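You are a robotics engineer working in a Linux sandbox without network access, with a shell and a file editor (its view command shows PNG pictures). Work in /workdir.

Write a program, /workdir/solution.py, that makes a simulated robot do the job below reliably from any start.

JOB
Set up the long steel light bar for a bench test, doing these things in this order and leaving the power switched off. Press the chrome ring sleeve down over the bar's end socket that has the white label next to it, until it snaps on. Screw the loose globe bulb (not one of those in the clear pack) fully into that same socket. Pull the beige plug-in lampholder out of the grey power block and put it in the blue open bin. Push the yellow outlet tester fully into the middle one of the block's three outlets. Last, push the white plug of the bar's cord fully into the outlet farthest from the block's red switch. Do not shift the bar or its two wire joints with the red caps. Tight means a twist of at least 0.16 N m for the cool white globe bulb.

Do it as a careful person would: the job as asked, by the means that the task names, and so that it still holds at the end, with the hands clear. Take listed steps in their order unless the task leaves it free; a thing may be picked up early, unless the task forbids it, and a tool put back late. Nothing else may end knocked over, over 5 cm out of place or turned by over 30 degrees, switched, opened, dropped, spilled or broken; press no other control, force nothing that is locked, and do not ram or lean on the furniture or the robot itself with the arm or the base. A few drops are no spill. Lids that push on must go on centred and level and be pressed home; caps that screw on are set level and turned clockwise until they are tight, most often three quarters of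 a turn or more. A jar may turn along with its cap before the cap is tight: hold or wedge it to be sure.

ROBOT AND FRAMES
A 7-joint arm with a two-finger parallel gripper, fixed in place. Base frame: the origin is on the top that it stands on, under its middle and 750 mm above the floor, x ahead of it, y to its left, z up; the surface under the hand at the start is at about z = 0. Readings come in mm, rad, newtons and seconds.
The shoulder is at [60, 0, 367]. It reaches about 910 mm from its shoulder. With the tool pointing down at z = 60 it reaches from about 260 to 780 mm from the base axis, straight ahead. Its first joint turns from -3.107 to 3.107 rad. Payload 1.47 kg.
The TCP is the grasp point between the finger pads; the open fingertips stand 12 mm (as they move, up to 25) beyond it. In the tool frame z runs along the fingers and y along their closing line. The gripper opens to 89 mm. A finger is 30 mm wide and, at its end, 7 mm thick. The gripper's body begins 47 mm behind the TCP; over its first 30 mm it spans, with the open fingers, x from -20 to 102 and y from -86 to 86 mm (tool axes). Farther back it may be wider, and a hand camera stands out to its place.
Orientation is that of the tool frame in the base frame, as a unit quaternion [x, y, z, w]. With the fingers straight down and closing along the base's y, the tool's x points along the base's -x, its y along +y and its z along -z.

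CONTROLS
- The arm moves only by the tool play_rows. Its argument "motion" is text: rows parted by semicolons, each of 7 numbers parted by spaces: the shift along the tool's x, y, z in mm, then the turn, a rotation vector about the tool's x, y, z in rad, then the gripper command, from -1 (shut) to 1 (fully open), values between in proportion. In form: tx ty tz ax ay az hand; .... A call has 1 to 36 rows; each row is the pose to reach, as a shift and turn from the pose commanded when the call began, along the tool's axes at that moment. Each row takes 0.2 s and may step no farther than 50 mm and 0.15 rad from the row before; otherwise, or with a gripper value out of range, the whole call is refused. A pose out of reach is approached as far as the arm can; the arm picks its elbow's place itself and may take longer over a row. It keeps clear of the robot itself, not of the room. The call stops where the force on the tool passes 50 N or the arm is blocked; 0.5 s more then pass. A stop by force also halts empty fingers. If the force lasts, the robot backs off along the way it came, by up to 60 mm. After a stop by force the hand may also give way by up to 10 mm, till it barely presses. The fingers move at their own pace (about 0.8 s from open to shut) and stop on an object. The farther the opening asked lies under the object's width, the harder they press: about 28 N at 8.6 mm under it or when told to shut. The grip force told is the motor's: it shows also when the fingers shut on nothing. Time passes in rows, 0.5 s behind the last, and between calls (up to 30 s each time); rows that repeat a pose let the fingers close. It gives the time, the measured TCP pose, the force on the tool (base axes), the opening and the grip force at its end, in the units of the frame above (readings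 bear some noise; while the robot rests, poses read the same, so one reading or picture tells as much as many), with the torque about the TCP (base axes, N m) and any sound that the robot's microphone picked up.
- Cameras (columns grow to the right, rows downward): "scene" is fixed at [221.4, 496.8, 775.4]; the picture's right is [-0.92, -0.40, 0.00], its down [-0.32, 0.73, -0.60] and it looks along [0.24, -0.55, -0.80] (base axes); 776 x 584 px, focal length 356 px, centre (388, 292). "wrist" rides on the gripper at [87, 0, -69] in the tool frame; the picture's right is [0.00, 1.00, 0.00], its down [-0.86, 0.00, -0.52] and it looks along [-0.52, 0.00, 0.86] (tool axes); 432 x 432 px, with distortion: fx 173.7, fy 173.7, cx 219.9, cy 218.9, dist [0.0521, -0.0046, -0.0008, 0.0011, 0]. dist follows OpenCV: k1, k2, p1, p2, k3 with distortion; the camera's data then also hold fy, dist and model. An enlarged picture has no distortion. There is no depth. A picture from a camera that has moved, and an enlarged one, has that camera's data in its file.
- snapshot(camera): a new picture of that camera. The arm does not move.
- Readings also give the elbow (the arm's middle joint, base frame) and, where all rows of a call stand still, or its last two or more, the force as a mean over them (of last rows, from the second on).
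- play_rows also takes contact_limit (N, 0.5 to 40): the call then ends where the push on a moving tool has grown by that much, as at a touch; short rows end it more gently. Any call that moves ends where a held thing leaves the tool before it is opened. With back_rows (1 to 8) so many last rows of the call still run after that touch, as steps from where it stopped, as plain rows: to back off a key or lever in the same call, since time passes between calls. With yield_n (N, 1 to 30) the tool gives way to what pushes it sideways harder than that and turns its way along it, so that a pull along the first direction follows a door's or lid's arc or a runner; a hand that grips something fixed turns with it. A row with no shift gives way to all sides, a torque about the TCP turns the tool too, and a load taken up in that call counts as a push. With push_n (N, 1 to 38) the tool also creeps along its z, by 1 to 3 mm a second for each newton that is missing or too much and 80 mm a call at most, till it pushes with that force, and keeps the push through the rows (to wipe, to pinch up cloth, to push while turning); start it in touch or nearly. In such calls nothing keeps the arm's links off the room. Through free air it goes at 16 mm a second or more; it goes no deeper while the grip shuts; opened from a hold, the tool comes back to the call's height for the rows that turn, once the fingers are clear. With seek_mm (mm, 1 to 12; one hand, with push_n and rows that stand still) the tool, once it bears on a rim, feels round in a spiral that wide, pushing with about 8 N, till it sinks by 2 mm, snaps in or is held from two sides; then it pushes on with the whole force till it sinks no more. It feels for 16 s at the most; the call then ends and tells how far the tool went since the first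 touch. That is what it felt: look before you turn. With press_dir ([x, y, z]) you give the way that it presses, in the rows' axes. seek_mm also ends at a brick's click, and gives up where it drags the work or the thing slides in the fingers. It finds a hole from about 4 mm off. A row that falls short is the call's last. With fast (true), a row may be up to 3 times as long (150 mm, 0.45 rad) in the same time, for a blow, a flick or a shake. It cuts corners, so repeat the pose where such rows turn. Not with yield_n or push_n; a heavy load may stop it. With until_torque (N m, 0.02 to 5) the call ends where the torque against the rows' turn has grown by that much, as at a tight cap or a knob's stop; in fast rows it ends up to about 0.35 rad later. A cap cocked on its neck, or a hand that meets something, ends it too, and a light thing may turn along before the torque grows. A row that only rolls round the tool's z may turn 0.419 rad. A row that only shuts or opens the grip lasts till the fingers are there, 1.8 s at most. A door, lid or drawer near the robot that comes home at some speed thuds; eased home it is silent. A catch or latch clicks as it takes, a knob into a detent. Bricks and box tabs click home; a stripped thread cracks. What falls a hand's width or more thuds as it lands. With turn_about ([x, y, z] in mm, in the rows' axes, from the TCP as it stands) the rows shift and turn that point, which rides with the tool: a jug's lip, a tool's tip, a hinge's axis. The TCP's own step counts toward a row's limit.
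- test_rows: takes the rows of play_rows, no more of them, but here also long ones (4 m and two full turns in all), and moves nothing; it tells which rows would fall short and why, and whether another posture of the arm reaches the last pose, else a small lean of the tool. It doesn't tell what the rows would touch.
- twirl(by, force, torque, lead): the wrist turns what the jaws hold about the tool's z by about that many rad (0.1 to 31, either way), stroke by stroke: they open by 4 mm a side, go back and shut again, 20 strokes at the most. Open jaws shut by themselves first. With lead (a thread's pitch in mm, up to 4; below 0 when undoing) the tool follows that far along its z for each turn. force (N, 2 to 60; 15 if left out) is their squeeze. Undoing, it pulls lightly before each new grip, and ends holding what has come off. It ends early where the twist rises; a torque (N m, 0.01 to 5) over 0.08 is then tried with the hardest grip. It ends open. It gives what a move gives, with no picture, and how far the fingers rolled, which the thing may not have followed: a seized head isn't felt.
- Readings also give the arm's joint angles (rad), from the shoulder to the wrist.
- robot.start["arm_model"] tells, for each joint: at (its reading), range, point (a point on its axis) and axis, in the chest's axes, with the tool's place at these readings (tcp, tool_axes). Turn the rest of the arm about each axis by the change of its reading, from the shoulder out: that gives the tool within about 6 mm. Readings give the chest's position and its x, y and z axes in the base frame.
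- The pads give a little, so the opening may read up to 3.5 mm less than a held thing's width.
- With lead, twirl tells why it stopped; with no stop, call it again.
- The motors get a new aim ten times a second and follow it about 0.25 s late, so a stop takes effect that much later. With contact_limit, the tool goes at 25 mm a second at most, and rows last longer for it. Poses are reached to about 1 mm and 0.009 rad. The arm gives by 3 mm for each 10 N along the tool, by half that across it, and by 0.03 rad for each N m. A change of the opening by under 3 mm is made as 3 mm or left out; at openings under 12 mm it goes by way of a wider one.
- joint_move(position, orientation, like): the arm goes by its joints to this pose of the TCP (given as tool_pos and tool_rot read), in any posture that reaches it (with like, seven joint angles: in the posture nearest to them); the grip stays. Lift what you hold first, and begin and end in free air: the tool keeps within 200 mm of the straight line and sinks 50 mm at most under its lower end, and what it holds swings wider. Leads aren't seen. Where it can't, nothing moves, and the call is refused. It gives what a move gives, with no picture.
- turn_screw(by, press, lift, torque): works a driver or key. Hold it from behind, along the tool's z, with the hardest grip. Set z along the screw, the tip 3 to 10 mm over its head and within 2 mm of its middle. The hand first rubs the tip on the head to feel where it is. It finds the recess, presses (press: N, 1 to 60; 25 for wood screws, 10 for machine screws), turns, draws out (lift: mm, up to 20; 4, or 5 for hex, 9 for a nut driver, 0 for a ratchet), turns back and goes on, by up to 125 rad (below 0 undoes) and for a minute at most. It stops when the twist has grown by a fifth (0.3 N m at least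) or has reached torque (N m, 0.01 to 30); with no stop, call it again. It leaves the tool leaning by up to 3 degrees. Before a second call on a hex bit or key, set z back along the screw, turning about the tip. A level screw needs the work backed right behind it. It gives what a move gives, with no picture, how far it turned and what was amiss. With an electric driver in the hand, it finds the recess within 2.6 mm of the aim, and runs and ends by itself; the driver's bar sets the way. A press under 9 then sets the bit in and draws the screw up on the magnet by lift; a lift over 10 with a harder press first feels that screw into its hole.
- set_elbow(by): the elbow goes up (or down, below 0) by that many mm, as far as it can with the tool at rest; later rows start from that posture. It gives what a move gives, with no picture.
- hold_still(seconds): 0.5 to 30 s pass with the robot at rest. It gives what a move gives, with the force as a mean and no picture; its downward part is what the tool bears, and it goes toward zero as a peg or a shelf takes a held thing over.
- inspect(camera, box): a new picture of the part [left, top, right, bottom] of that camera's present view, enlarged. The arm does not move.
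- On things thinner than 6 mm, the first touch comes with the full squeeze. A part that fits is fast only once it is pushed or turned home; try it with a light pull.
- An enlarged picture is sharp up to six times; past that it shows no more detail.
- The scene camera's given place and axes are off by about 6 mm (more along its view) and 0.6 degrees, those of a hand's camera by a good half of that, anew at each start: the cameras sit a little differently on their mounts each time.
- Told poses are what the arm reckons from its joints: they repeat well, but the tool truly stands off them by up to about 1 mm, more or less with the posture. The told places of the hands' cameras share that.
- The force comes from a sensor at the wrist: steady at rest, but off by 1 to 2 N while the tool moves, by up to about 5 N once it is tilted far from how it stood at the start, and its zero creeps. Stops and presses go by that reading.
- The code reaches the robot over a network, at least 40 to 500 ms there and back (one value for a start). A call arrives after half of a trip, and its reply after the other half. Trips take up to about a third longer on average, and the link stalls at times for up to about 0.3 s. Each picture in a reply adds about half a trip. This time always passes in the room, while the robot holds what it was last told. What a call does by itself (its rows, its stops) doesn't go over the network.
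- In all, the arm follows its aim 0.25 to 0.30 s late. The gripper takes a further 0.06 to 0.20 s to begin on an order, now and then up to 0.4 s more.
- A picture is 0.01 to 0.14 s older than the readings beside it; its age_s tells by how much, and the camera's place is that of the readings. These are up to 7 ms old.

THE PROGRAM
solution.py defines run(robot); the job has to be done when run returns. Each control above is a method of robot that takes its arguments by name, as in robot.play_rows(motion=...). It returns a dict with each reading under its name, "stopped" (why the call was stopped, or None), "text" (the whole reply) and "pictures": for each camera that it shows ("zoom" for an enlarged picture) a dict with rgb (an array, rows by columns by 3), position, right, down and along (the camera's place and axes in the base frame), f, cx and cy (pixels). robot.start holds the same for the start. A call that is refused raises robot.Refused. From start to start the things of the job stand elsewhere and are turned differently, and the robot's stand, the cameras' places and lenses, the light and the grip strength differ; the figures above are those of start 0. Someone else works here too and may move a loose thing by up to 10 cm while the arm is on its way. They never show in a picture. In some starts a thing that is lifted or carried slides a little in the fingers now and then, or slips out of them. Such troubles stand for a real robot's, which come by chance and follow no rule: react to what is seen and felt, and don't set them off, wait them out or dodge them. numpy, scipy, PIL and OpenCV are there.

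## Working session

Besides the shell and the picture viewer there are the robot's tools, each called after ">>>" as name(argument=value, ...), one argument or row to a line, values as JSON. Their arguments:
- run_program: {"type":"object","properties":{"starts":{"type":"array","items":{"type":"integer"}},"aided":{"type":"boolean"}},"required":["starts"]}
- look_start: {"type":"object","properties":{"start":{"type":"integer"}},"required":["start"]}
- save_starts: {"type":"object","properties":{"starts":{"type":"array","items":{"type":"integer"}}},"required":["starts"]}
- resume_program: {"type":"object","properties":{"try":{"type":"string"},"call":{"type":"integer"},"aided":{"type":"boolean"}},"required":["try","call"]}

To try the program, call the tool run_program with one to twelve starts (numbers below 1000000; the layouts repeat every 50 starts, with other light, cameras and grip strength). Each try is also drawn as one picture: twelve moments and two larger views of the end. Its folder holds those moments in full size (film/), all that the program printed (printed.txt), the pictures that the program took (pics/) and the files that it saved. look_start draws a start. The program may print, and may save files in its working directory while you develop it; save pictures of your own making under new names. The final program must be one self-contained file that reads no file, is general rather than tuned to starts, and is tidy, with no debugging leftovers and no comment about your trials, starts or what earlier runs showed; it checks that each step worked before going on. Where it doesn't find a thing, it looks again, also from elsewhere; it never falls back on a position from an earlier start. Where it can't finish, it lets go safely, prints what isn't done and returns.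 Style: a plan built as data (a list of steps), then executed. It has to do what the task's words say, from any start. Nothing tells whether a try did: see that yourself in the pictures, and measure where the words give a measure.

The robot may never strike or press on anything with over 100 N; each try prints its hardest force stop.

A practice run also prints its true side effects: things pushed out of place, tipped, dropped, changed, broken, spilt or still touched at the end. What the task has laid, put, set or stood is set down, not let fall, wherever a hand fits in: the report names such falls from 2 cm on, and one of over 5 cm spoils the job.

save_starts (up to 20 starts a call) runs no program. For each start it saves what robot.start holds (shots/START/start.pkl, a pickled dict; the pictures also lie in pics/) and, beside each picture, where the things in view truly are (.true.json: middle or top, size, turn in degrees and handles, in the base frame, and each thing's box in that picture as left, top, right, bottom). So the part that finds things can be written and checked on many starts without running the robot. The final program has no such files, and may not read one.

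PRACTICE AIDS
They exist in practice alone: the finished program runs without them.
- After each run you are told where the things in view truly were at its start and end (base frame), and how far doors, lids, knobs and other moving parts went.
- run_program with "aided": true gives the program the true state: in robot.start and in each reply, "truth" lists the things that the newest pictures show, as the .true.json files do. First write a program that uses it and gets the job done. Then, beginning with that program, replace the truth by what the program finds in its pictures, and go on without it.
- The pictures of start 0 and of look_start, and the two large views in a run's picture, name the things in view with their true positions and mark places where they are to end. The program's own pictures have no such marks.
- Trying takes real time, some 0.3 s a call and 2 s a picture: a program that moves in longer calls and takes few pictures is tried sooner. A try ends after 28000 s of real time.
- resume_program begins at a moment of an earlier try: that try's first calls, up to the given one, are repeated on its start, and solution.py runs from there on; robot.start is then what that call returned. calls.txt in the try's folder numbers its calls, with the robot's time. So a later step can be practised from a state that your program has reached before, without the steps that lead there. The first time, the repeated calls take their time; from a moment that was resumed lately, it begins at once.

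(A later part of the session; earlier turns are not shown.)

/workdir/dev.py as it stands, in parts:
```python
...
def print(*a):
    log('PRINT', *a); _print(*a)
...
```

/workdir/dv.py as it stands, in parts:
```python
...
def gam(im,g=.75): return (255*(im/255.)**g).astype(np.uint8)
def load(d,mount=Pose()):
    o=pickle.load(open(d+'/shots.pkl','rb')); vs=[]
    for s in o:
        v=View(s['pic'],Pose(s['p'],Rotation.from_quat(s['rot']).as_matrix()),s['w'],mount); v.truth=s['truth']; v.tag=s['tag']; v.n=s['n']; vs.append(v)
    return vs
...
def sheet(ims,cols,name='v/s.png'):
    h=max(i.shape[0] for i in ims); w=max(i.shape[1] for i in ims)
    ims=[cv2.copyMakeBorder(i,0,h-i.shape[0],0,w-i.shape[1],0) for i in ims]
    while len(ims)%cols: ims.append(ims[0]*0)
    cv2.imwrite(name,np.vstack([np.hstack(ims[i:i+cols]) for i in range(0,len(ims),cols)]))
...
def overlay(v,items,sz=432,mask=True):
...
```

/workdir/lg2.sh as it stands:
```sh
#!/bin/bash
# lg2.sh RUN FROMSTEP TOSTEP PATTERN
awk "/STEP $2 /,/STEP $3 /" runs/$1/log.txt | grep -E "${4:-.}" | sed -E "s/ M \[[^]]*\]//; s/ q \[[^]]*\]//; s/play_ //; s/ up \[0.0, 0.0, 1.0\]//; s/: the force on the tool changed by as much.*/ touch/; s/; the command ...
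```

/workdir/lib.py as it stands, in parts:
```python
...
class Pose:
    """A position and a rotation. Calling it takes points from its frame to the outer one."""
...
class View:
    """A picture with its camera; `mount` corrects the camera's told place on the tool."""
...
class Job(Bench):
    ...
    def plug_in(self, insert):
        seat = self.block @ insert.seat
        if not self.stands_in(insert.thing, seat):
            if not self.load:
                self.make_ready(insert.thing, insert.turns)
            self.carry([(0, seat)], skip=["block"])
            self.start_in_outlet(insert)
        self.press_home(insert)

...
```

View /workdir/v/s.png

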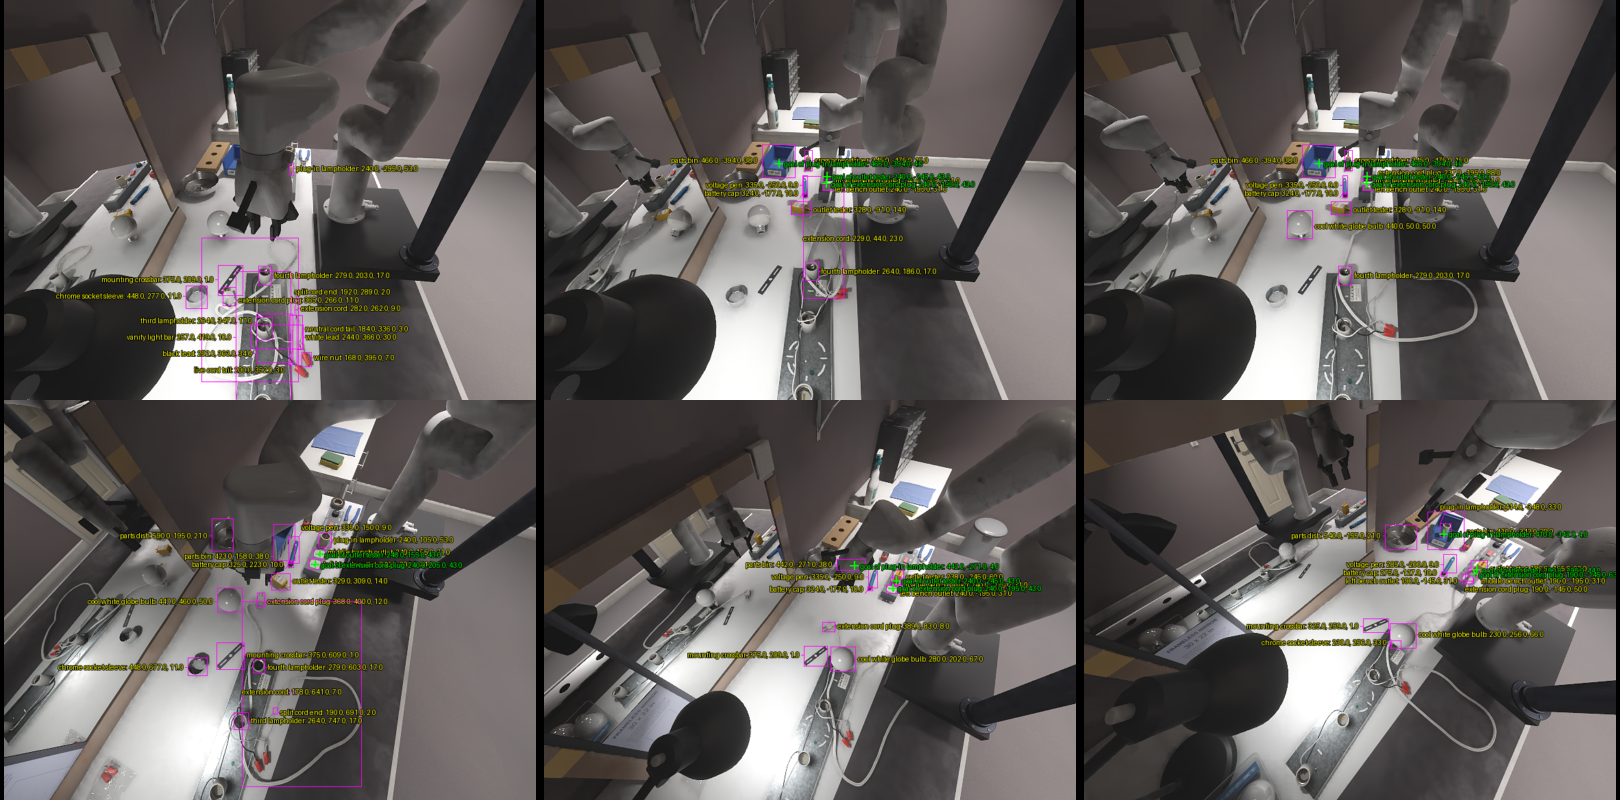

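```bash
cd /workdir && python - <<'E'
import cv2,numpy as np,glob
ims=[]
for r in ('039_start50','042_start50','051_start0','055_start0','056_start1','056_start16','057_start0','058_start8'):
    f=sorted(glob.glob(f'runs/{r}/film/*'))[-1]; im=cv2.imread(f)[250:584,300:700].copy(); cv2.putText(im,r,(5,15),0,.5,(0,255,255)); ims.append(im)
cv2.imwrite('v/s.png',np.vstack([np.hstack(ims[:4]),np.hstack(ims[4:])]))
E
tail -22 runs/038_start50/solution.py | cut -c1-220; grep CAPS runs/03[89]*/log.txt | cut -c1-150
```

```text
    d=ray(c,u,v);return c['position']+d*(z-c['position'][2])/d[2]
BOX=[300,284,600,584]
def run(robot):
    a=Arm(robot); N='extension cord plug'; out=[]; snap=snapper(a,N,out); O=np.zeros(3)
    W=lambda: wide(robot,out,O)
    a.goto([350,0,300],T(0,0)); a.goto([200,300,250],T(0,0))
    tipat(a,O+[70,320,80],T(0,-1),23); a.grip(29); tipat(a,O+[70,320,0],T(0,-1),23,step=10,contact_limit=8); a.grip(0); a.move(a.p+[0,0,20],step=10)
    for q,az in (([120,300,32],40),([190,285,34],80),([280,285,34],90),([365,295,32],80)):
        tipat(a,O+q,T(0,az),23,step=15)
    a.move(a.p-[0,0,40],step=4,contact_limit=2); a.grip(45); a.move(a.p+[0,0,130]); snap(O+[365,295,0],50)
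    a.move(O+[100,280,220],T(0,90)); P=strand(a,out,0,O); G,az=oncord(P,np.argmin(np.abs(P[:,1]-255))); print('G',G,az); grab(a,G,az)
    for q,az in (([90,340,35],95),([100,430,35],85),([125,520,30],75),([130,560,10],70)):
        tipat(a,O+q,T(0,az),step=15)
    a.grip(36); a.move(a.p+[0,0,130]); a.move(O+[365,280,170],T(0,80)); o=ppose(tr(a,N,O+[365,295,0]))
    p,R=hold(o,-90,1,(0,-5),23); a.move(p+[0,0,80],R); a.move(p,step=10,contact_limit=5); a.grip(0); a.move(a.p+[0,0,25],step=10)
    for q,az in (([410,220,35],70),([425,110,35],50),([430,10,32],35)):
        tipat(a,O+q,T(0,az),23,step=15)
    a.move(a.p-[0,0,40],step=4,contact_limit=2); a.grip(45); a.move(a.p+[0,0,160]); snap(O+[430,10,0],50); W()
    a.move(O+[330,200,250],T(0,60)); a.move(O+[60,290,220],T(0,90)); P=strand(a,out,0,O); G,az=oncord(P,np.argmin(P[:,0]+1000*(P[:,1]<255))); print('G',G,az); grab(a,G,az)
    for q,az in (([40,380,30],75),([85,450,10],70)):
        tipat(a,O+q,T(0,az),step=15)
    a.grip(45); a.move(a.p+[0,0,160]); a.move(O+[330,200,250],T(0,60)); a.move(O+[400,0,200],T(20,35)); W(); snap(O+[430,10,0],50)
runs/038_start50/log.txt:CAPS [('split', [2.0, -41.0, 0.0])]
runs/038_start50/log.txt:CAPS [('split', [16.0, -14.0, 0.0])]
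runs/039_start50/log.txt:CAPS []
```

View /workdir/v/s.png

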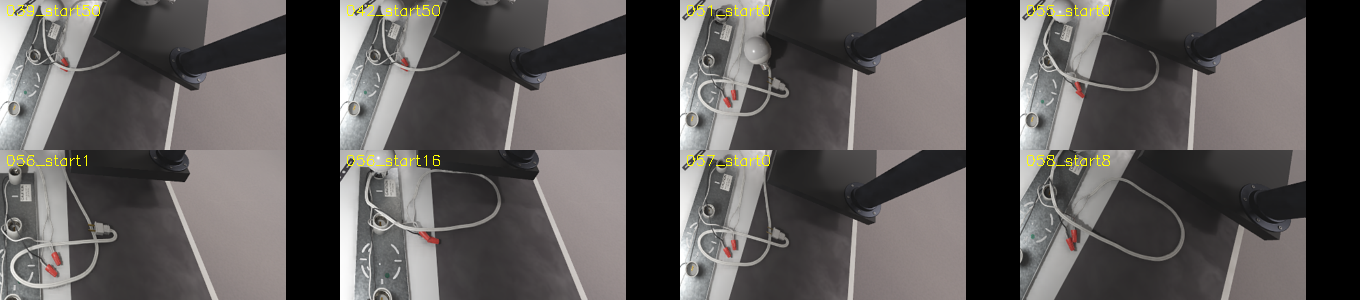

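```bash
cd /workdir && python - <<'E'
import cv2,numpy as np,pickle
from dv import *
o=pickle.load(open('runs/035_start1/out.pkl','rb'))
print([p['rgb'].shape for p in o])
ims=[cv2.resize(np.ascontiguousarray(gam(p['rgb'])[...,::-1]),(390,390),interpolation=cv2.INTER_AREA) for p in o[3:]]
sheet(ims,4)
E
```

```text
[(584, 776, 3), (584, 776, 3), (584, 776, 3), (584, 776, 3), (432, 432, 3), (584, 776, 3), (584, 776, 3), (584, 776, 3), (584, 776, 3), (584, 776, 3), (584, 776, 3)]
```

View /workdir/v/s.png

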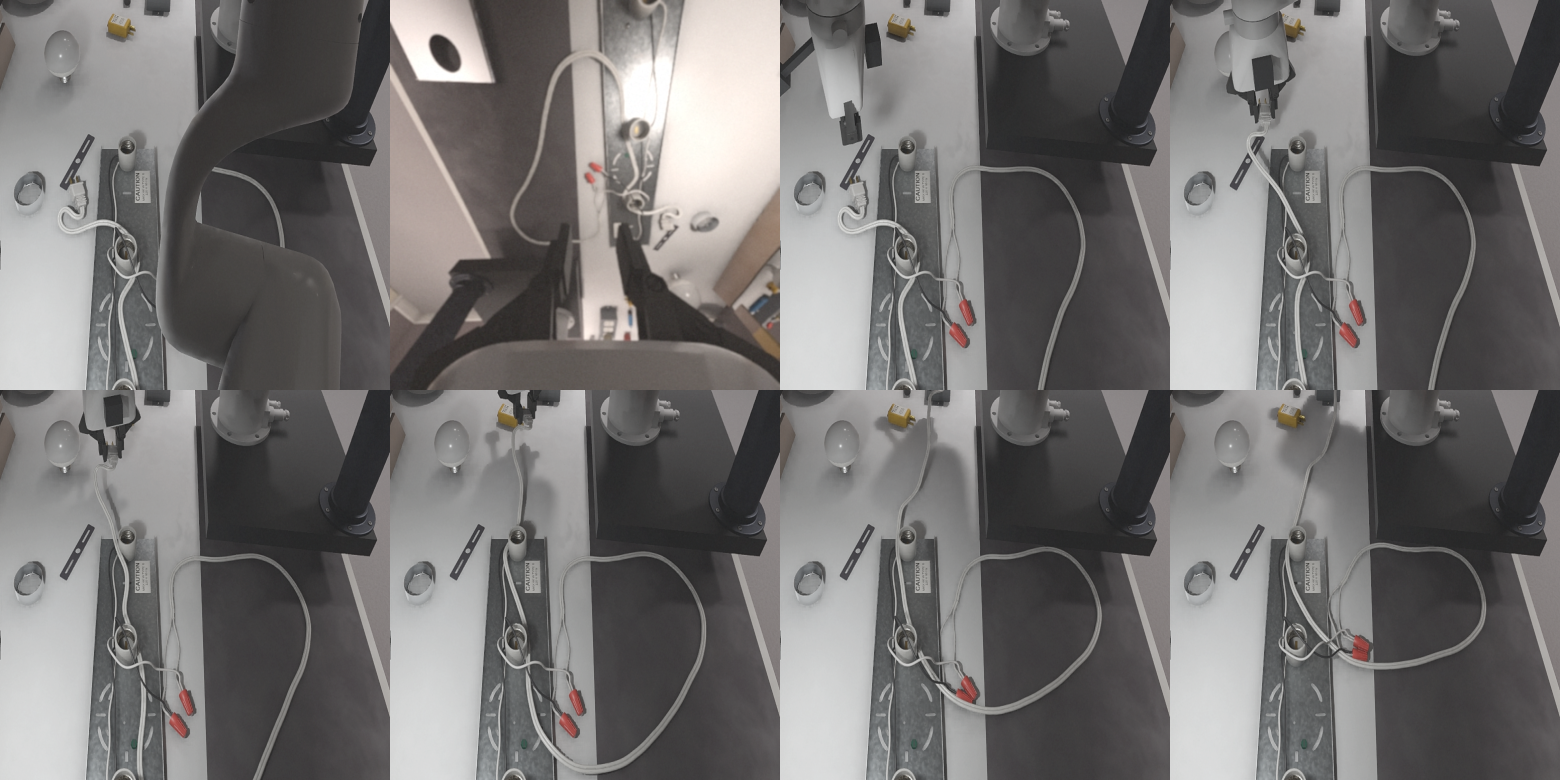

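```bash
cd /workdir && python - <<'E'
import pickle
S=pickle.load(open('runs/058_start1/shots.pkl','rb'))
for i,s in enumerate(S):
    t={x['name']:x.get('centre') for x in s['truth'] or []}
    if 'fourth lampholder' in t and i>20: print(i,s['n'],s['tag'][-30:],t['fourth lampholder'])
E
W=150 ./lg2.sh 058_start1 10 11 "^#|PRINT" | sed -n '16,48p' | cut -c1-130
```

```text
21 75 t_bulb>fetch>find>examine>zoom [280.0, 204.0, 17.0]
22 79 set_bulb>fetch>pick>track>zoom [280.0, 204.0, 17.0]
23 81 set_bulb>fetch>pick>track>zoom [280.0, 204.0, 17.0]
24 89 bulb>line_up>follow_slide>zoom [280.0, 204.0, 17.0]
25 127 n_lampholder>find>examine>zoom [280.0, 205.0, 17.0]
26 130 ull_lampholder>pick>track>zoom [280.0, 205.0, 17.0]
27 132 ull_lampholder>pick>track>zoom [280.0, 205.0, 17.0]
28 140 bin_lampholder>track>zoom [280.0, 205.0, 17.0]
29 152 n>make_ready>find>examine>zoom [280.0, 205.0, 17.0]
30 158 _in>make_ready>pick>track>zoom [280.0, 205.0, 17.0]
31 160 _in>make_ready>pick>track>zoom [280.0, 205.0, 17.0]
32 173 n>make_ready>find>examine>zoom [280.0, 205.0, 17.0]
33 189 _in>make_ready>pick>track>zoom [280.0, 205.0, 17.0]
34 191 _in>make_ready>pick>track>zoom [280.0, 205.0, 17.0]
35 214 n>make_ready>find>examine>zoom [280.0, 205.0, 17.0]
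36 218 _in>make_ready>pick>track>zoom [280.0, 205.0, 17.0]
37 220 _in>make_ready>pick>track>zoom [280.0, 205.0, 17.0]
38 243 n>make_ready>find>examine>zoom [280.0, 205.0, 17.0]
39 250 _in>make_ready>pick>track>zoom [280.0, 205.0, 17.0]
40 252 _in>make_ready>pick>track>zoom [280.0, 205.0, 17.0]
41 261 tlet>line_up>follow_slide>zoom [280.0, 205.0, 17.0]
42 308 cross_bar>fetch>find>zoom [280.0, 205.0, 17.0]
43 311 ss_bar>fetch>find>examine>zoom [280.0, 205.0, 17.0]
44 318 ross_bar>fetch>pick>track>zoom [280.0, 205.0, 17.0]
45 320 ross_bar>fetch>pick>track>zoom [280.0, 205.0, 17.0]
46 338 pay_out>zoom [280.0, 205.0, 17.0]
47 363 n>make_ready>find>examine>zoom [280.0, 205.0, 17.0]
48 366 plug_in>make_ready>find>zoom [280.0, 205.0, 17.0]
49 369 n>make_ready>find>examine>zoom [280.0, 205.0, 17.0]
50 374 _in>make_ready>pick>track>zoom [280.0, 205.0, 17.0]
51 376 _in>make_ready>pick>track>zoom [273.0, 205.0, 17.0]
52 389 tlet>line_up>follow_slide>zoom [269.0, 205.0, 17.0]
53 443 wide [269.0, 205.0, 17.0]
#371 joint plug_in>make_ready>pick>approach>travel t589 [404.9 297.8 112.2] F [-0.7 -0.5 0.8] w 59.7 
#372 joint plug_in>make_ready>pick>approach>travel t590 [384.5 239.3 116.6] F [-0.2 -0.1 1. ] w 59.7 
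#373 plug_in>make_ready>pick>grip t592 [384.2 239. 115.9] F [ 0. -0.1 1. ] w 33.4 
#374 pic 50 plug_in>make_ready>pick>track>zoom
#375 plug_in>make_ready>pick>line t593 [379.3 243. 55.4] F [ 0.4 -0.2 1.3] w 33.4 
#376 pic 51 plug_in>make_ready>pick>track>zoom
#377 plug_in>make_ready>pick>settle>line t594 [374.3 238.6 56.2] F [ 0.5 -0.8 0.8] w 33.4 
#378 plug_in>make_ready>pick>line t597 [374.6 281.6 30.6] F [-0.4 -0.7 0.7] w 33.4 
#379 plug_in>make_ready>pick>grip t599 [374.6 281.7 30.5] F [-0.5 -0.5 0.7] w 23.6 
#380 plug_in>make_ready>lift>line t600 [373.9 281.2 100. ] F [-0.9 -0.5 0.2] w 23.6 
#381 joint plug_in>carry>approach>travel t602 [373.4 281. 161. ] F [-0.5 -0.3 0.2] w 23.6 
#382 joint plug_in>carry>approach>travel t604 [419.1 268.6 147.6] F [-0.9 -0.3 0.2] w 23.6 
#383 joint plug_in>carry>approach>travel t605 [391.4 200.1 118.2] F [-0.8 -0.4 -0.1] w 23.6 
#384 joint plug_in>carry>approach>travel t607 [289.7 102.8 90.1] F [-0.6 0.1 0.2] w 23.2 
#385 joint plug_in>carry>approach>travel t608 [326.5 -42.5 128. ] F [-0.9 0.1 -0.4] w 23.2 
#386 joint plug_in>carry>approach>travel t610 [ 262.2 -195.2 196.1] F [-0.7 0.3 -0.5] w 23.2 
#387 joint plug_in>carry>approach>travel t612 [ 262.8 -194.4 135.6] F [-0.9 0.2 0. ] w 23.2 
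#388 plug_in>start_in_outlet>line_up>line t614 [ 262.7 -194.6 97.8] F [-1.2 0.2 0. ] w 23.2 
#389 pic 52 plug_in>start_in_outlet>line_up>follow_slide>zoom
#390 plug_in>start_in_outlet>line_up>line t617 [ 268.5 -195.4 91.1] F [-1. 0. -0.2] w 23.2 
#391 plug_in>start_in_outlet>slide_over>settle>line t618 [ 268.5 -195.3 91.1] F [-1. 0. -0.2] w 23.2 
#392 plug_in>start_in_outlet>touch_down>line t620 [ 269.1 -195.6 82.1] F [-0.5 0.1 0.4] w 23.2 ["stopped in row 7 touch
#393 plug_in>start_in_outlet t637 [ 269.8 -196.7 82.2] F [0.4 1.5 9.1] w 23.2 ['the tool went since the first touch: [0.8, -1.2, -
#394 plug_in>start_in_outlet>line t638 [ 268.2 -196.6 84.9] F [-0.8 0.3 -0.5] w 23.2 
#395 plug_in>start_in_outlet>slide_over>settle>line t640 [ 270.7 -195.6 81.8] F [-1. 0.5 1.1] w 23.2 
#396 plug_in>start_in_outlet>slide_over>settle>line t641 [ 272.9 -195.2 85. ] F [-0.9 0.4 -0.1] w 23.2 
#397 plug_in>start_in_outlet>touch_down>line t642 [ 272.7 -195.4 82. ] F [-0.7 0.2 0.2] w 23.2 ["stopped in row 4 touch
#398 plug_in>start_in_outlet t659 [ 272.4 -195.7 82. ] F [1.5 0.4 5.6] w 23.2 ['the tool went since the first touch: [-0.5, -0.2, 
#399 plug_in>start_in_outlet>line t660 [ 271.1 -194.5 85.8] F [-0.8 0.3 -0.4] w 23.2 
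#400 plug_in>start_in_outlet>slide_over>settle>line t661 [ 263.1 -194.2 83.3] F [-1. 0.2 -0.2] w 23.2 
#401 plug_in>start_in_outlet>slide_over>settle>line t662 [ 264.2 -194.7 86.5] F [-0.8 0.5 -0.3] w 23.2 
#402 plug_in>start_in_outlet>touch_down>line t664 [ 264.3 -195.2 81.9] F [-0.4 0.2 0.2] w 23.2 ["stopped in row 4 touch
#403 plug_in>start_in_outlet t670 [ 261.6 -194.1 76.4] F [-0.4 0.1 1.4] w 23.2 ['the tool went since the first touch: [-2.9, 1, -5
```

```bash
cd /workdir && echo == 2; W=150 ./lg2.sh 058_start2 10 11 "SEE|PRINT|HELD|lift|REFUSED" | head -12; echo == 3; W=150 ./lg2.sh 058_start3 10 11 "SEE|PRINT|pic" | head -12;  echo == 7; W=150 ./lg2.sh 058_start7 8 11 "SEE|PRINT|pic" | head -8; echo == 8;  W=170 ./lg2.sh 058_start8 7 8 "SEE|PRINT|HELD" | head -64 | tail -48
```

```text
== 2
 SEE PLUG 0.39 [409.2 699.5 8. ] yaw 101 TRUE [([407, 699, 8], 9, 90)]
 SEE PLUG 0.41 [409. 699.2 8. ] yaw 101 TRUE [([407, 699, 8], 9, 90)]
 SEE PLUG 0.35 [408.5 697. 8. ] yaw 98 TRUE [([407, 699, 8], 9, 90)]
 SEE PLUG 0.39 [408. 699. 8.] yaw 98 TRUE [([407, 699, 8], 9, 90)]
#356 plug_in>make_ready>lift>line t532 [410.7 681.5 100.6] F [-0.2 0.2 0.3] w 23.0 
PRINT While trying to push the plug into the outlet farthest from the switch: there is no way to reach it.
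PRINT While trying to push the plug into the outlet farthest from the switch: there is no way to reach it.
PRINT While trying to push the plug into the outlet farthest from the switch: there is no way to reach it.
 SEE PLUG 0.39 [418.7 457. 8. ] yaw 37 TRUE [([418, 457, 8], -54, 90)]
 SEE PLUG 0.31 [417.9 455.6 8. ] yaw 37 TRUE [([418, 457, 8], -54, 90)]
 SEE PLUG 0.33 [418.7 458.1 8. ] yaw 36 TRUE [([418, 457, 8], -54, 90)]
#382 plug_in>make_ready>lift>line t571 [405.3 448.1 101.3] F [-2.1 0.7 -1.5] w 22.6 
== 3
PRINT While trying to push the plug into the outlet farthest from the switch: the plug is not to be found.
PRINT While trying to push the plug into the outlet farthest from the switch: the plug is not to be found.
PRINT While trying to push the plug into the outlet farthest from the switch: the plug is not to be found.
PRINT While trying to push the plug into the outlet farthest from the switch: the plug is not to be found.
PRINT While trying to push the plug into the outlet farthest from the switch: the plug is not to be found.
PRINT While trying to push the plug into the outlet farthest from the switch: the plug is not to be found.
PRINT While trying to push the plug into the outlet farthest from the switch: the plug is not to be found.
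PRINT While trying to push the plug into the outlet farthest from the switch: the plug is not to be found.
PRINT Not done: push the plug into the outlet farthest from the switch; take the hand away
== 7
#423 pic 56 cross_bar>fetch>find>zoom
 SEE PLUG 0.43 [ 71. 270.7 8. ] yaw -2 TRUE [([71, 270, 8], -91, 92)]
#425 pic 57 cross_bar>fetch>find>examine>zoom
 SEE PLUG 0.45 [ 70.8 270.8 8. ] yaw -2 TRUE [([71, 270, 8], -91, 92)]
PRINT While trying to bring the plug across the bar: there is no way to reach it.
#428 pic 58 cross_bar>fetch>find>examine>zoom
 SEE PLUG 0.47 [ 70.9 270.8 8. ] yaw -2 TRUE [([71, 270, 8], -91, 92)]
PRINT While trying to bring the plug across the bar: there is no way to reach it.
== 8
 SEE TESTER 0.74 [420.4 103.9 36. ] yaw -119 up [1, 0, 0] TRUE [([419, 104, 36], -30, 180)]
 SEE TESTER 0.71 [420. 103.9 13.5] yaw -90 up [0, 0, -1] TRUE [([419, 105, 14], 180, 90)]
 SEE TESTER 0.80 [419.8 103.1 13.5] yaw -90 up [0, 0, -1] TRUE [([419, 105, 14], 180, 90)]
 SEE TESTER 0.79 [420.1 103.6 13.5] yaw -90 up [0, 0, -1] TRUE [([419, 105, 14], 180, 90)]
PRINT While trying to push the tester into the middle outlet: the tester slipped out of the fingers.
 SEE TESTER 0.69 [420.8 104.6 13.5] yaw -90 up [0, 0, -1] TRUE [([420, 106, 14], -180, 90)]
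 SEE TESTER 0.80 [420.7 103.8 13.5] yaw -90 up [0, 0, -1] TRUE [([420, 106, 14], -180, 90)]
 SEE TESTER 0.82 [420.3 104. 13.5] yaw -90 up [0, 0, -1] TRUE [([420, 106, 14], -180, 90)]
PRINT While trying to push the tester into the middle outlet: the tester slipped out of the fingers.
 SEE TESTER none
 SEE TESTER 0.48 [286.4 52.9 15.5] yaw 55 up [0, -1, 0] TRUE [([284, 52, 14], 144, 90)]
 SEE TESTER 0.35 [ 215.5 -315.5 13.5] yaw -177 up [0, 0, -1] TRUE [([284, 52, 14], 144, 90)]
 SEE TESTER 0.78 [285.2 53.2 13.5] yaw 55 TRUE [([284, 52, 14], 144, 90)]
 SEE TESTER 0.76 [284.9 52.7 13.5] yaw 54 TRUE [([284, 52, 14], 144, 90)]
 SEE TESTER 0.74 [284.6 52.2 13.5] yaw 54 TRUE [([284, 52, 14], 144, 90)]
 SEE TESTER 0.44 [420.7 123.3 36. ] yaw 88 up [1, 0, 0] TRUE [([420, 118, 35], 180, 165)]
 SEE TESTER 0.25 [421.2 120. 36. ] yaw 90 up [1, 0, 0] TRUE [([420, 118, 35], 180, 165)]
PRINT Looking again: the tester is no longer where it was.
 SEE TESTER 0.52 [421.6 120.8 36. ] yaw 90 up [1, 0, 0] TRUE [([420, 118, 35], 180, 165)]
 SEE TESTER 0.27 [421. 120.3 36. ] yaw 90 up [1, 0, 0] TRUE [([420, 118, 35], 180, 165)]
PRINT Looking again: the tester is no longer where it was.
 SEE TESTER 0.37 [421. 124.6 36. ] yaw 89 up [1, 0, 0] TRUE [([420, 118, 35], 180, 165)]
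 SEE TESTER 0.24 [421.1 120.2 36. ] yaw 90 up [1, 0, 0] TRUE [([420, 118, 35], 180, 165)]
PRINT Looking again: the tester is no longer where it was.
 SEE TESTER 0.50 [421. 120.6 36. ] yaw 90 up [1, 0, 0] TRUE [([420, 118, 35], 180, 165)]
 SEE TESTER 0.25 [421.2 120.2 36. ] yaw 90 up [1, 0, 0] TRUE [([420, 118, 35], 180, 165)]
PRINT Looking again: the tester is no longer where it was.
 SEE TESTER 0.50 [421.7 120.6 36. ] yaw 90 up [1, 0, 0] TRUE [([420, 118, 35], 180, 165)]
 SEE TESTER 0.26 [421.1 120.2 36. ] yaw 90 up [1, 0, 0] TRUE [([420, 118, 35], 180, 165)]
PRINT Looking again: the tester is no longer where it was.
 SEE TESTER 0.49 [421.7 120.4 36. ] yaw 90 up [1, 0, 0] TRUE [([420, 118, 35], 180, 165)]
 SEE TESTER 0.20 [422.6 121.8 36. ] yaw 79 up [1, 0, 0] TRUE [([420, 118, 35], 180, 165)]
PRINT Looking again: the tester is no longer where it was.
 SEE TESTER 0.40 [421.4 124. 36. ] yaw 89 up [1, 0, 0] TRUE [([420, 118, 35], 180, 165)]
 SEE TESTER 0.24 [421.1 120.1 36. ] yaw 89 up [1, 0, 0] TRUE [([420, 118, 35], 180, 165)]
PRINT Looking again: the tester is no longer where it was.
 SEE TESTER 0.33 [422.1 120.7 36. ] yaw -90 up [1, 0, 0] TRUE [([420, 118, 35], 180, 165)]
 SEE TESTER 0.36 [421.2 120. 36. ] yaw -90 up [1, 0, 0] TRUE [([420, 118, 35], 180, 165)]
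 SEE TESTER 0.39 [420.8 119.4 36. ] yaw -89 up [1, 0, 0] TRUE [([420, 118, 35], 180, 165)]
 SEE TESTER 0.75 [470.4 141.5 13.5] yaw -90 TRUE [([470, 142, 14], 0, 90)]
 SEE TESTER 0.75 [470.4 142.2 13.5] yaw -90 TRUE [([470, 142, 14], 0, 90)]
 SEE TESTER 0.74 [469.6 142.2 13.5] yaw -90 TRUE [([470, 142, 14], 0, 90)]
 SEE TESTER 0.39 [421. 105.1 36. ] yaw 91 up [1, 0, 0] TRUE [([420, 105, 36], 0, 180)]
 SEE TESTER 0.55 [420.6 104.2 36. ] yaw 90 up [1, 0, 0] TRUE [([420, 105, 36], 0, 180)]
 SEE TESTER 0.54 [420.2 103.9 36. ] yaw 90 up [1, 0, 0] TRUE [([420, 105, 36], 0, 180)]
 SEE TESTER 0.75 [471. 144.8 13.5] yaw -90 TRUE [([470, 146, 14], 0, 90)]
 SEE TESTER 0.75 [470.8 145.6 13.5] yaw -90 TRUE [([470, 146, 14], 0, 90)]
 SEE TESTER 0.75 [470.3 145.4 13.5] yaw -90 TRUE [([470, 146, 14], 0, 90)]
```

```bash
cd /workdir && W=150 ./lg2.sh 058_start5 7 8 "." | awk '/start_in_outlet/{f=1} f' | sed -E 's/plug_in>//; s/start_in_outlet/sio/; s/press_home/ph/' | head -75 | cut -c1-140
```

```text
#299 sio>line_up>line t445 [ 251.3 -245. 118.1] F [-0.3 -0.6 0.7] w 32.1 
#300 pic 45 sio>line_up>follow_slide>zoom
 SEE TESTER 0.53 [ 244.9 -245.5 81.5] yaw -108 up [-1, 0, 0] TRUE [([245, -245, 86], -90, 5)]
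 SEE TESTER 0.60 [ 244.1 -245.4 85.8] yaw -1 up [-0.98, 0, -0.2] TRUE [([245, -245, 86], -90, 5)]
 HELD tester world error of new held [0.1 0.2 6. ] tilt 5 SLID [ 7.3 -0. -11.1] deg 0.0
#301 sio>line_up>line t447 [ 243.5 -245.3 119.1] F [-0.2 -0.7 0.2] w 32.1 
#302 sio>slide_over>settle>line t448 [ 243.7 -245.2 118.9] F [-0.2 -0.7 0.3] w 32.1 
#303 sio>touch_down>line t450 [ 244.2 -245.2 108.2] F [-0.1 -0.5 0.8] w 32.1 ["stopped in row 8 touch
#304 sio>press>nudge t450 [ 244.2 -245.2 108.2] F [-0.4 -0.3 3.5] w 32.1 
#305 sio>press>nudge t451 [ 244.4 -245.3 108.1] F [-0.7 0.3 8.5] w 32.1 
#306 sio>press>nudge t452 [ 244.3 -245.3 108.1] F [ 0.2 0.9 11.3] w 32.1 
#307 sio>press>nudge t453 [ 244.4 -245.4 108.1] F [ 0.1 1.2 13.4] w 32.1 
#308 sio>press>nudge t454 [ 244.5 -245.1 108.1] F [ 0.1 0.1 15.9] w 32.1 
#309 sio>add_load>nudge t454 [ 244.2 -245.2 108.2] F [-0.9 -0.4 3.6] w 32.1 
#310 sio>let_go>grip t456 [ 244.1 -245. 107. ] F [-0.4 -0.7 0.7] w 52.8 
#311 sio>let_go>line t457 [ 267.6 -244.6 150.7] F [-0.4 -0.5 0.4] w 52.8 
#312 sio>let_go>line t458 [ 267.3 -245.3 211.2] F [-0.2 -0.5 0.5] w 52.8 
#313 ph>grip t460 [ 267.6 -245. 210.8] F [-0.2 -0.6 0.5] w 0.0 
#314 joint ph>approach>travel t461 [ 255.1 -388.8 232.8] F [ 0. -0.5 0.1] w 0.0 
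#315 joint ph>approach>travel t463 [ 300.7 -459.9 273.2] F [-0.2 -0.4 0.8] w 0.0 
#316 joint ph>approach>travel t464 [ 350.8 -433.4 280.9] F [-0.1 -0.3 0.1] w 0.0 
#317 joint ph>approach>travel t466 [ 339.3 -341. 240.5] F [-0.1 -0.2 0. ] w 0.0 
#318 joint ph>approach>travel t467 [ 237.5 -244.8 187.4] F [-0.2 -0.3 0.5] w 0.0 
#319 ph>line t470 [ 237.6 -245.1 136. ] F [-0.1 -0.3 0.5] w 0.0 
#320 ph>grip t471 [ 237.5 -245. 135.9] F [-0.1 -0.3 0.6] w 0.0 
#321 ph>line t474 [ 237.7 -245.2 115.2] F [ 0. -0.4 0.5] w 0.0 
#322 ph>press>nudge t474 [ 237.9 -245.3 113.9] F [-0.1 -0.5 0.5] w 0.0 
#323 ph>press>nudge t475 [ 237.9 -245.2 111.6] F [-0.1 -0.6 0.6] w 0.0 
#324 ph>press>nudge t476 [ 236.8 -245.1 110.5] F [-0.1 -0.5 0.7] w 0.0 
#325 ph>press>nudge t477 [ 238.2 -245. 109.3] F [-0.2 0. 0.1] w 0.0 
#326 ph>press>nudge t478 [ 237.6 -244.7 108. ] F [-0.1 -0.4 0.6] w 0.0 
#327 ph>press>nudge t478 [ 237.8 -245.3 105.9] F [-0.2 -0.5 0.5] w 0.0 
#328 ph>press>nudge t479 [ 239. -245. 104.7] F [-0.2 -0.3 0.5] w 0.0 
#329 ph>press>nudge t480 [ 236.9 -245.3 102.6] F [-0.2 -0.4 0.6] w 0.0 
#330 ph>press>nudge t481 [ 237.9 -245.3 101.5] F [-0.2 -0.5 0.7] w 0.0 
#331 ph>press>nudge t482 [ 238. -245. 100.5] F [-0.2 -0.4 0.7] w 0.0 
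#332 ph>press>nudge t482 [ 238. -245.3 98.4] F [-0.3 -0.4 0.6] w 0.0 
#333 ph>press>nudge t483 [ 238. -245.4 97. ] F [-0.2 -0.3 0.5] w 0.0 
#334 ph>press>nudge t484 [ 238.1 -245.6 95.8] F [-0.1 -0.4 0.5] w 0.0 
#335 ph>press>nudge t485 [ 238.1 -244.7 93.4] F [-0.1 -0.5 0.6] w 0.0 
#336 ph>press>nudge t486 [ 238.3 -245.7 92.5] F [-0.2 -0.5 0.5] w 0.0 
#337 ph>press>nudge t486 [ 238.2 -245.6 91.6] F [-0.1 -0.4 0.5] w 0.0 
#338 ph>press>nudge t487 [ 238.1 -244.3 88.8] F [-0.1 -0.6 0.7] w 0.0 
#339 ph>press>nudge t488 [ 238. -246.3 88.3] F [ 0. -0.5 0.3] w 0.0 
#340 ph>press>nudge t489 [ 237.7 -244.6 86. ] F [-0.2 -0.5 0.4] w 0.0 
#341 ph>press>nudge t490 [ 237.6 -245.7 84.9] F [-0.1 -0.4 0.6] w 0.0 
#342 ph>press>nudge t490 [ 237.6 -245.8 83.8] F [-0.1 -0.4 0.4] w 0.0 
#343 ph>press>nudge t491 [ 239.2 -246. 82.3] F [-0.1 -0.5 0.5] w 0.0 
#344 ph>press>nudge t492 [ 237.5 -244.6 80.3] F [ 0. -0.5 0.6] w 0.0 
#345 ph>press>nudge t493 [ 237.7 -246. 79.3] F [ 0.2 -0.7 0.5] w 0.0 
#346 ph>press>nudge t494 [ 237.6 -244.4 77.5] F [-0.1 -0.5 0.5] w 0.0 
#347 ph>press>nudge t494 [ 237.7 -245.5 75.3] F [ 0. -0.4 0.5] w 0.0 
#348 ph>press>nudge t495 [ 237.7 -245.6 74.6] F [ 0. -0.5 0.5] w 0.0 
#349 ph>press>nudge t496 [ 238.8 -245. 73.5] F [ 0. -0.5 0.6] w 0.0 
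#350 ph>press>nudge t497 [ 236.6 -245.8 71.1] F [-0.1 -0.4 0.6] w 0.0 
#351 ph>press>nudge t498 [ 238.7 -244.5 70.1] F [-0.1 -0.3 0.4] w 0.0 
#352 ph>press>nudge t498 [ 237.9 -246. 68.7] F [-0.1 -0.4 0.5] w 0.0 
#353 ph>press>nudge t499 [ 238.1 -245. 67.5] F [-0.1 -0.4 0.5] w 0.0 
#354 ph>press>nudge t500 [ 237.9 -246.2 65.5] F [ 0. -0.3 0.7] w 0.0 
#355 ph>press>nudge t501 [ 237.9 -245.1 64.3] F [ 0. -0.5 0.6] w 0.0 
#356 ph>press>nudge t502 [ 238. -245.4 64.2] F [-1.1 0.5 6.2] w 0.0 
#357 ph>press>nudge t502 [ 238.1 -245.4 64.1] F [-1.9 1.4 9.7] w 0.0 
#358 ph>press>nudge t503 [ 238. -245.4 64.1] F [-1. 1.4 14.2] w 0.0 
#359 ph>press>nudge t504 [ 238. -245.4 64.1] F [-1.5 2.3 17.4] w 0.0 
#360 ph>press>nudge t505 [ 238. -245.4 64.1] F [-2.6 3.8 23.3] w 0.0 
#361 ph>press>nudge t506 [ 238. -245.4 64.1] F [-3.5 2.7 25.5] w 0.0 
#362 ph>press>nudge t506 [ 238. -245.4 64.1] F [-1.9 4.8 30.7] w 0.0 
#363 ph>press>nudge t507 [ 238. -245.3 64.1] F [-2.8 3.7 33.3] w 0.0 
#364 ph>press>nudge t508 [ 238. -245.4 64.1] F [-0.9 5.3 36.1] w 0.0 
#365 ph>press>nudge t509 [ 238. -245.4 64.1] F [-1.5 6.1 39.1] w 0.0 
#366 ph>add_load>nudge t510 [ 237.9 -245.4 64.2] F [ 0.3 -0.5 0.6] w 0.0 ['stopped in row 1: the force on the tool passed its limit at
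#367 ph>add_load>nudge t510 [ 237.9 -245.4 64.2] F [-0.2 -0.7 1. ] w 0.0 
#368 ph>grip t511 [ 237.9 -245.3 64.2] F [-0.1 -0.6 0.8] w 0.0 
#369 ph>line t514 [ 237.3 -244.4 187.4] F [-0.1 -0.5 0.4] w 0.0 
PRINT While trying to push the tester into the middle outlet: the tester did not snap in.
```

```bash
cd /workdir && grep -h "HELD" runs/05[2-8]*/log.txt | cut -c1-120 | sort | grep -E "tester|plug"; python - <<'E'
import pickle,cv2,numpy as np,lib
from dv import *
ims=[]
for r in ('058_start5','058_start6','058_start1','058_start4'):
    o=pickle.load(open(f'runs/{r}/shots.pkl','rb'))
    for s in o:
        if 'follow_slide' in s['tag'] and s['fits'] and s['fits'][0][0] in('TESTER','PLUG') and len(ims)<6:
            v=View(s['pic'],Pose(s['p'],Rotation.from_quat(s['rot']).as_matrix()),s['w'],Pose(*s['mount']))
            n,p,R,sc=s['fits'][0]
            im=overlay(v,[(getattr(lib,n).outline,Pose(p,R))],500,False); cv2.putText(im,r,(3,14),0,.5,(0,255,255)); ims.append(im)
sheet(ims,3)
E
```

```text
   HELD plug world error of new held [ 1.  -0.1  0.1] tilt 2 SLID [-0.9  0.   0.8] deg 11.2
   HELD plug world error of new held [ 2.7 -0.4  2.1] tilt 3 SLID [-3.2  0.  -1. ] deg 0.0
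   HELD plug world error of new held [ 4.1 -0.3  2.1] tilt 1 SLID [-5.   0.  -2.9] deg 0.0
   HELD plug world error of new held [ 6.6 -0.5  2.6] tilt 1 SLID [-5.8  0.  -2.4] deg 0.0
   HELD plug world error of new held [ 8.5 -0.6  2.4] tilt 2 SLID [-7.6 -0.  -0.8] deg 0.0
   HELD plug world error of new held [4.6 0.4 1.5] tilt 1 SLID [-5.1 -0.  -1.2] deg 0.0
   HELD plug world error of new held [5.8 0.3 1.8] tilt 1 SLID [-4.9  0.  -0.6] deg 0.0
   HELD plug world error of new held [7.9 0.5 2.1] tilt 2 SLID [-7.4 -0.  -1.2] deg 0.0
   HELD tester true [-0.2  0.  -1.3] 90 seen [-1.1 -0.5  2.4] deg 3.2 down [-0.9  0.   0.5]
   HELD tester true [-0.2  0.4 -1.4] 90 seen [-6.9 -0.3 11.3] deg -14.3 down [-0.9  0.   0.5]
   HELD tester true [-0.2 -0.2 -2.5] 0 seen [ 0.7  0.3 -1.9] deg 3.0 down [0.5 0.  0.9]
   HELD tester true [-0.4 -0.2 -1.8] 90 seen [-2.1  0.9  4.2] deg 2.7 down [-0.9  0.   0.5]
   HELD tester true [-0.4 -0.5 -2. ] 0 seen [ 0.1 -0.  -1. ] deg 2.7 down [0.5 0.  0.9]
   HELD tester true [-0.6  0.5 -2.2] 90 seen [-4.9  0.5  7.6] deg 2.7 down [-0.9 -0.   0.5]
   HELD tester true [-0.7 -0.4 -2.4] 90 seen [-3.1  1.   5.5] deg 3.0 down [-0.9  0.   0.5]
   HELD tester true [-0.9  0.1  0.8] 0 seen [-1.3 -0.5  1.9] deg 1.4 down [ 0.5 -0.   0.9]
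   HELD tester true [-0.9 -0.5 -1.7] 0 seen [ 0.2  0.7 -0.1] deg 2.1 down [ 0.5 -0.   0.9]
   HELD tester true [-0.9 -0.5 -2.7] 90 seen [-0.7  0.2  1.4] deg 5.6 down [-0.9  0.   0.5]
   HELD tester true [-1.  -0.1 -1.6] 0 seen [-0.3  0.4 -1. ] deg 2.9 down [ 0.5 -0.   0.9]
   HELD tester true [-4.4  0.1  2.4] 1 seen [-4.9 -0.6  3.7] deg 0.9 down [ 0.5 -0.   0.9]
   HELD tester world error of new held [ 0.  -0.3  3.1] tilt 1 
   HELD tester world error of new held [ 0.3 -0.3  3.6] tilt 0 
   HELD tester world error of new held [-0.1  0.2  2.7] tilt 1 
   HELD tester world error of new held [-0.1 -0.1  2.9] tilt 0 
   HELD tester world error of new held [-0.2  0.3  3.4] tilt 0 
   HELD tester world error of new held [-0.2 -0.6  1.7] tilt 0 
   HELD tester world error of new held [-0.3  0.2  4.3] tilt 1 
   HELD tester world error of new held [-0.5  0.   1.7] tilt 0 
   HELD tester world error of new held [-0.6  0.4  3.1] tilt 0 
   HELD tester world error of new held [-0.6 -0.7  2. ] tilt 0 SLID [-1.9 -0.  -0.9] deg 0.0
   HELD tester world error of new held [0.1 0.2 6. ] tilt 5 SLID [  7.3  -0.  -11.1] deg 0.0
   HELD tester world error of new held [0.1 0.4 2.9] tilt 0 
   HELD tester world error of new held [0.2 0.4 3.5] tilt 0 
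   HELD tester world error of new held [0.5 0.2 3.4] tilt 0 
   HELD tester world error of new held [0.6 0.8 3.3] tilt 0 
   HELD tester world error of new held [0.8 0.5 4.4] tilt 0 
   HELD tester world error of new held [0.9 0.1 3.3] tilt 0 
```

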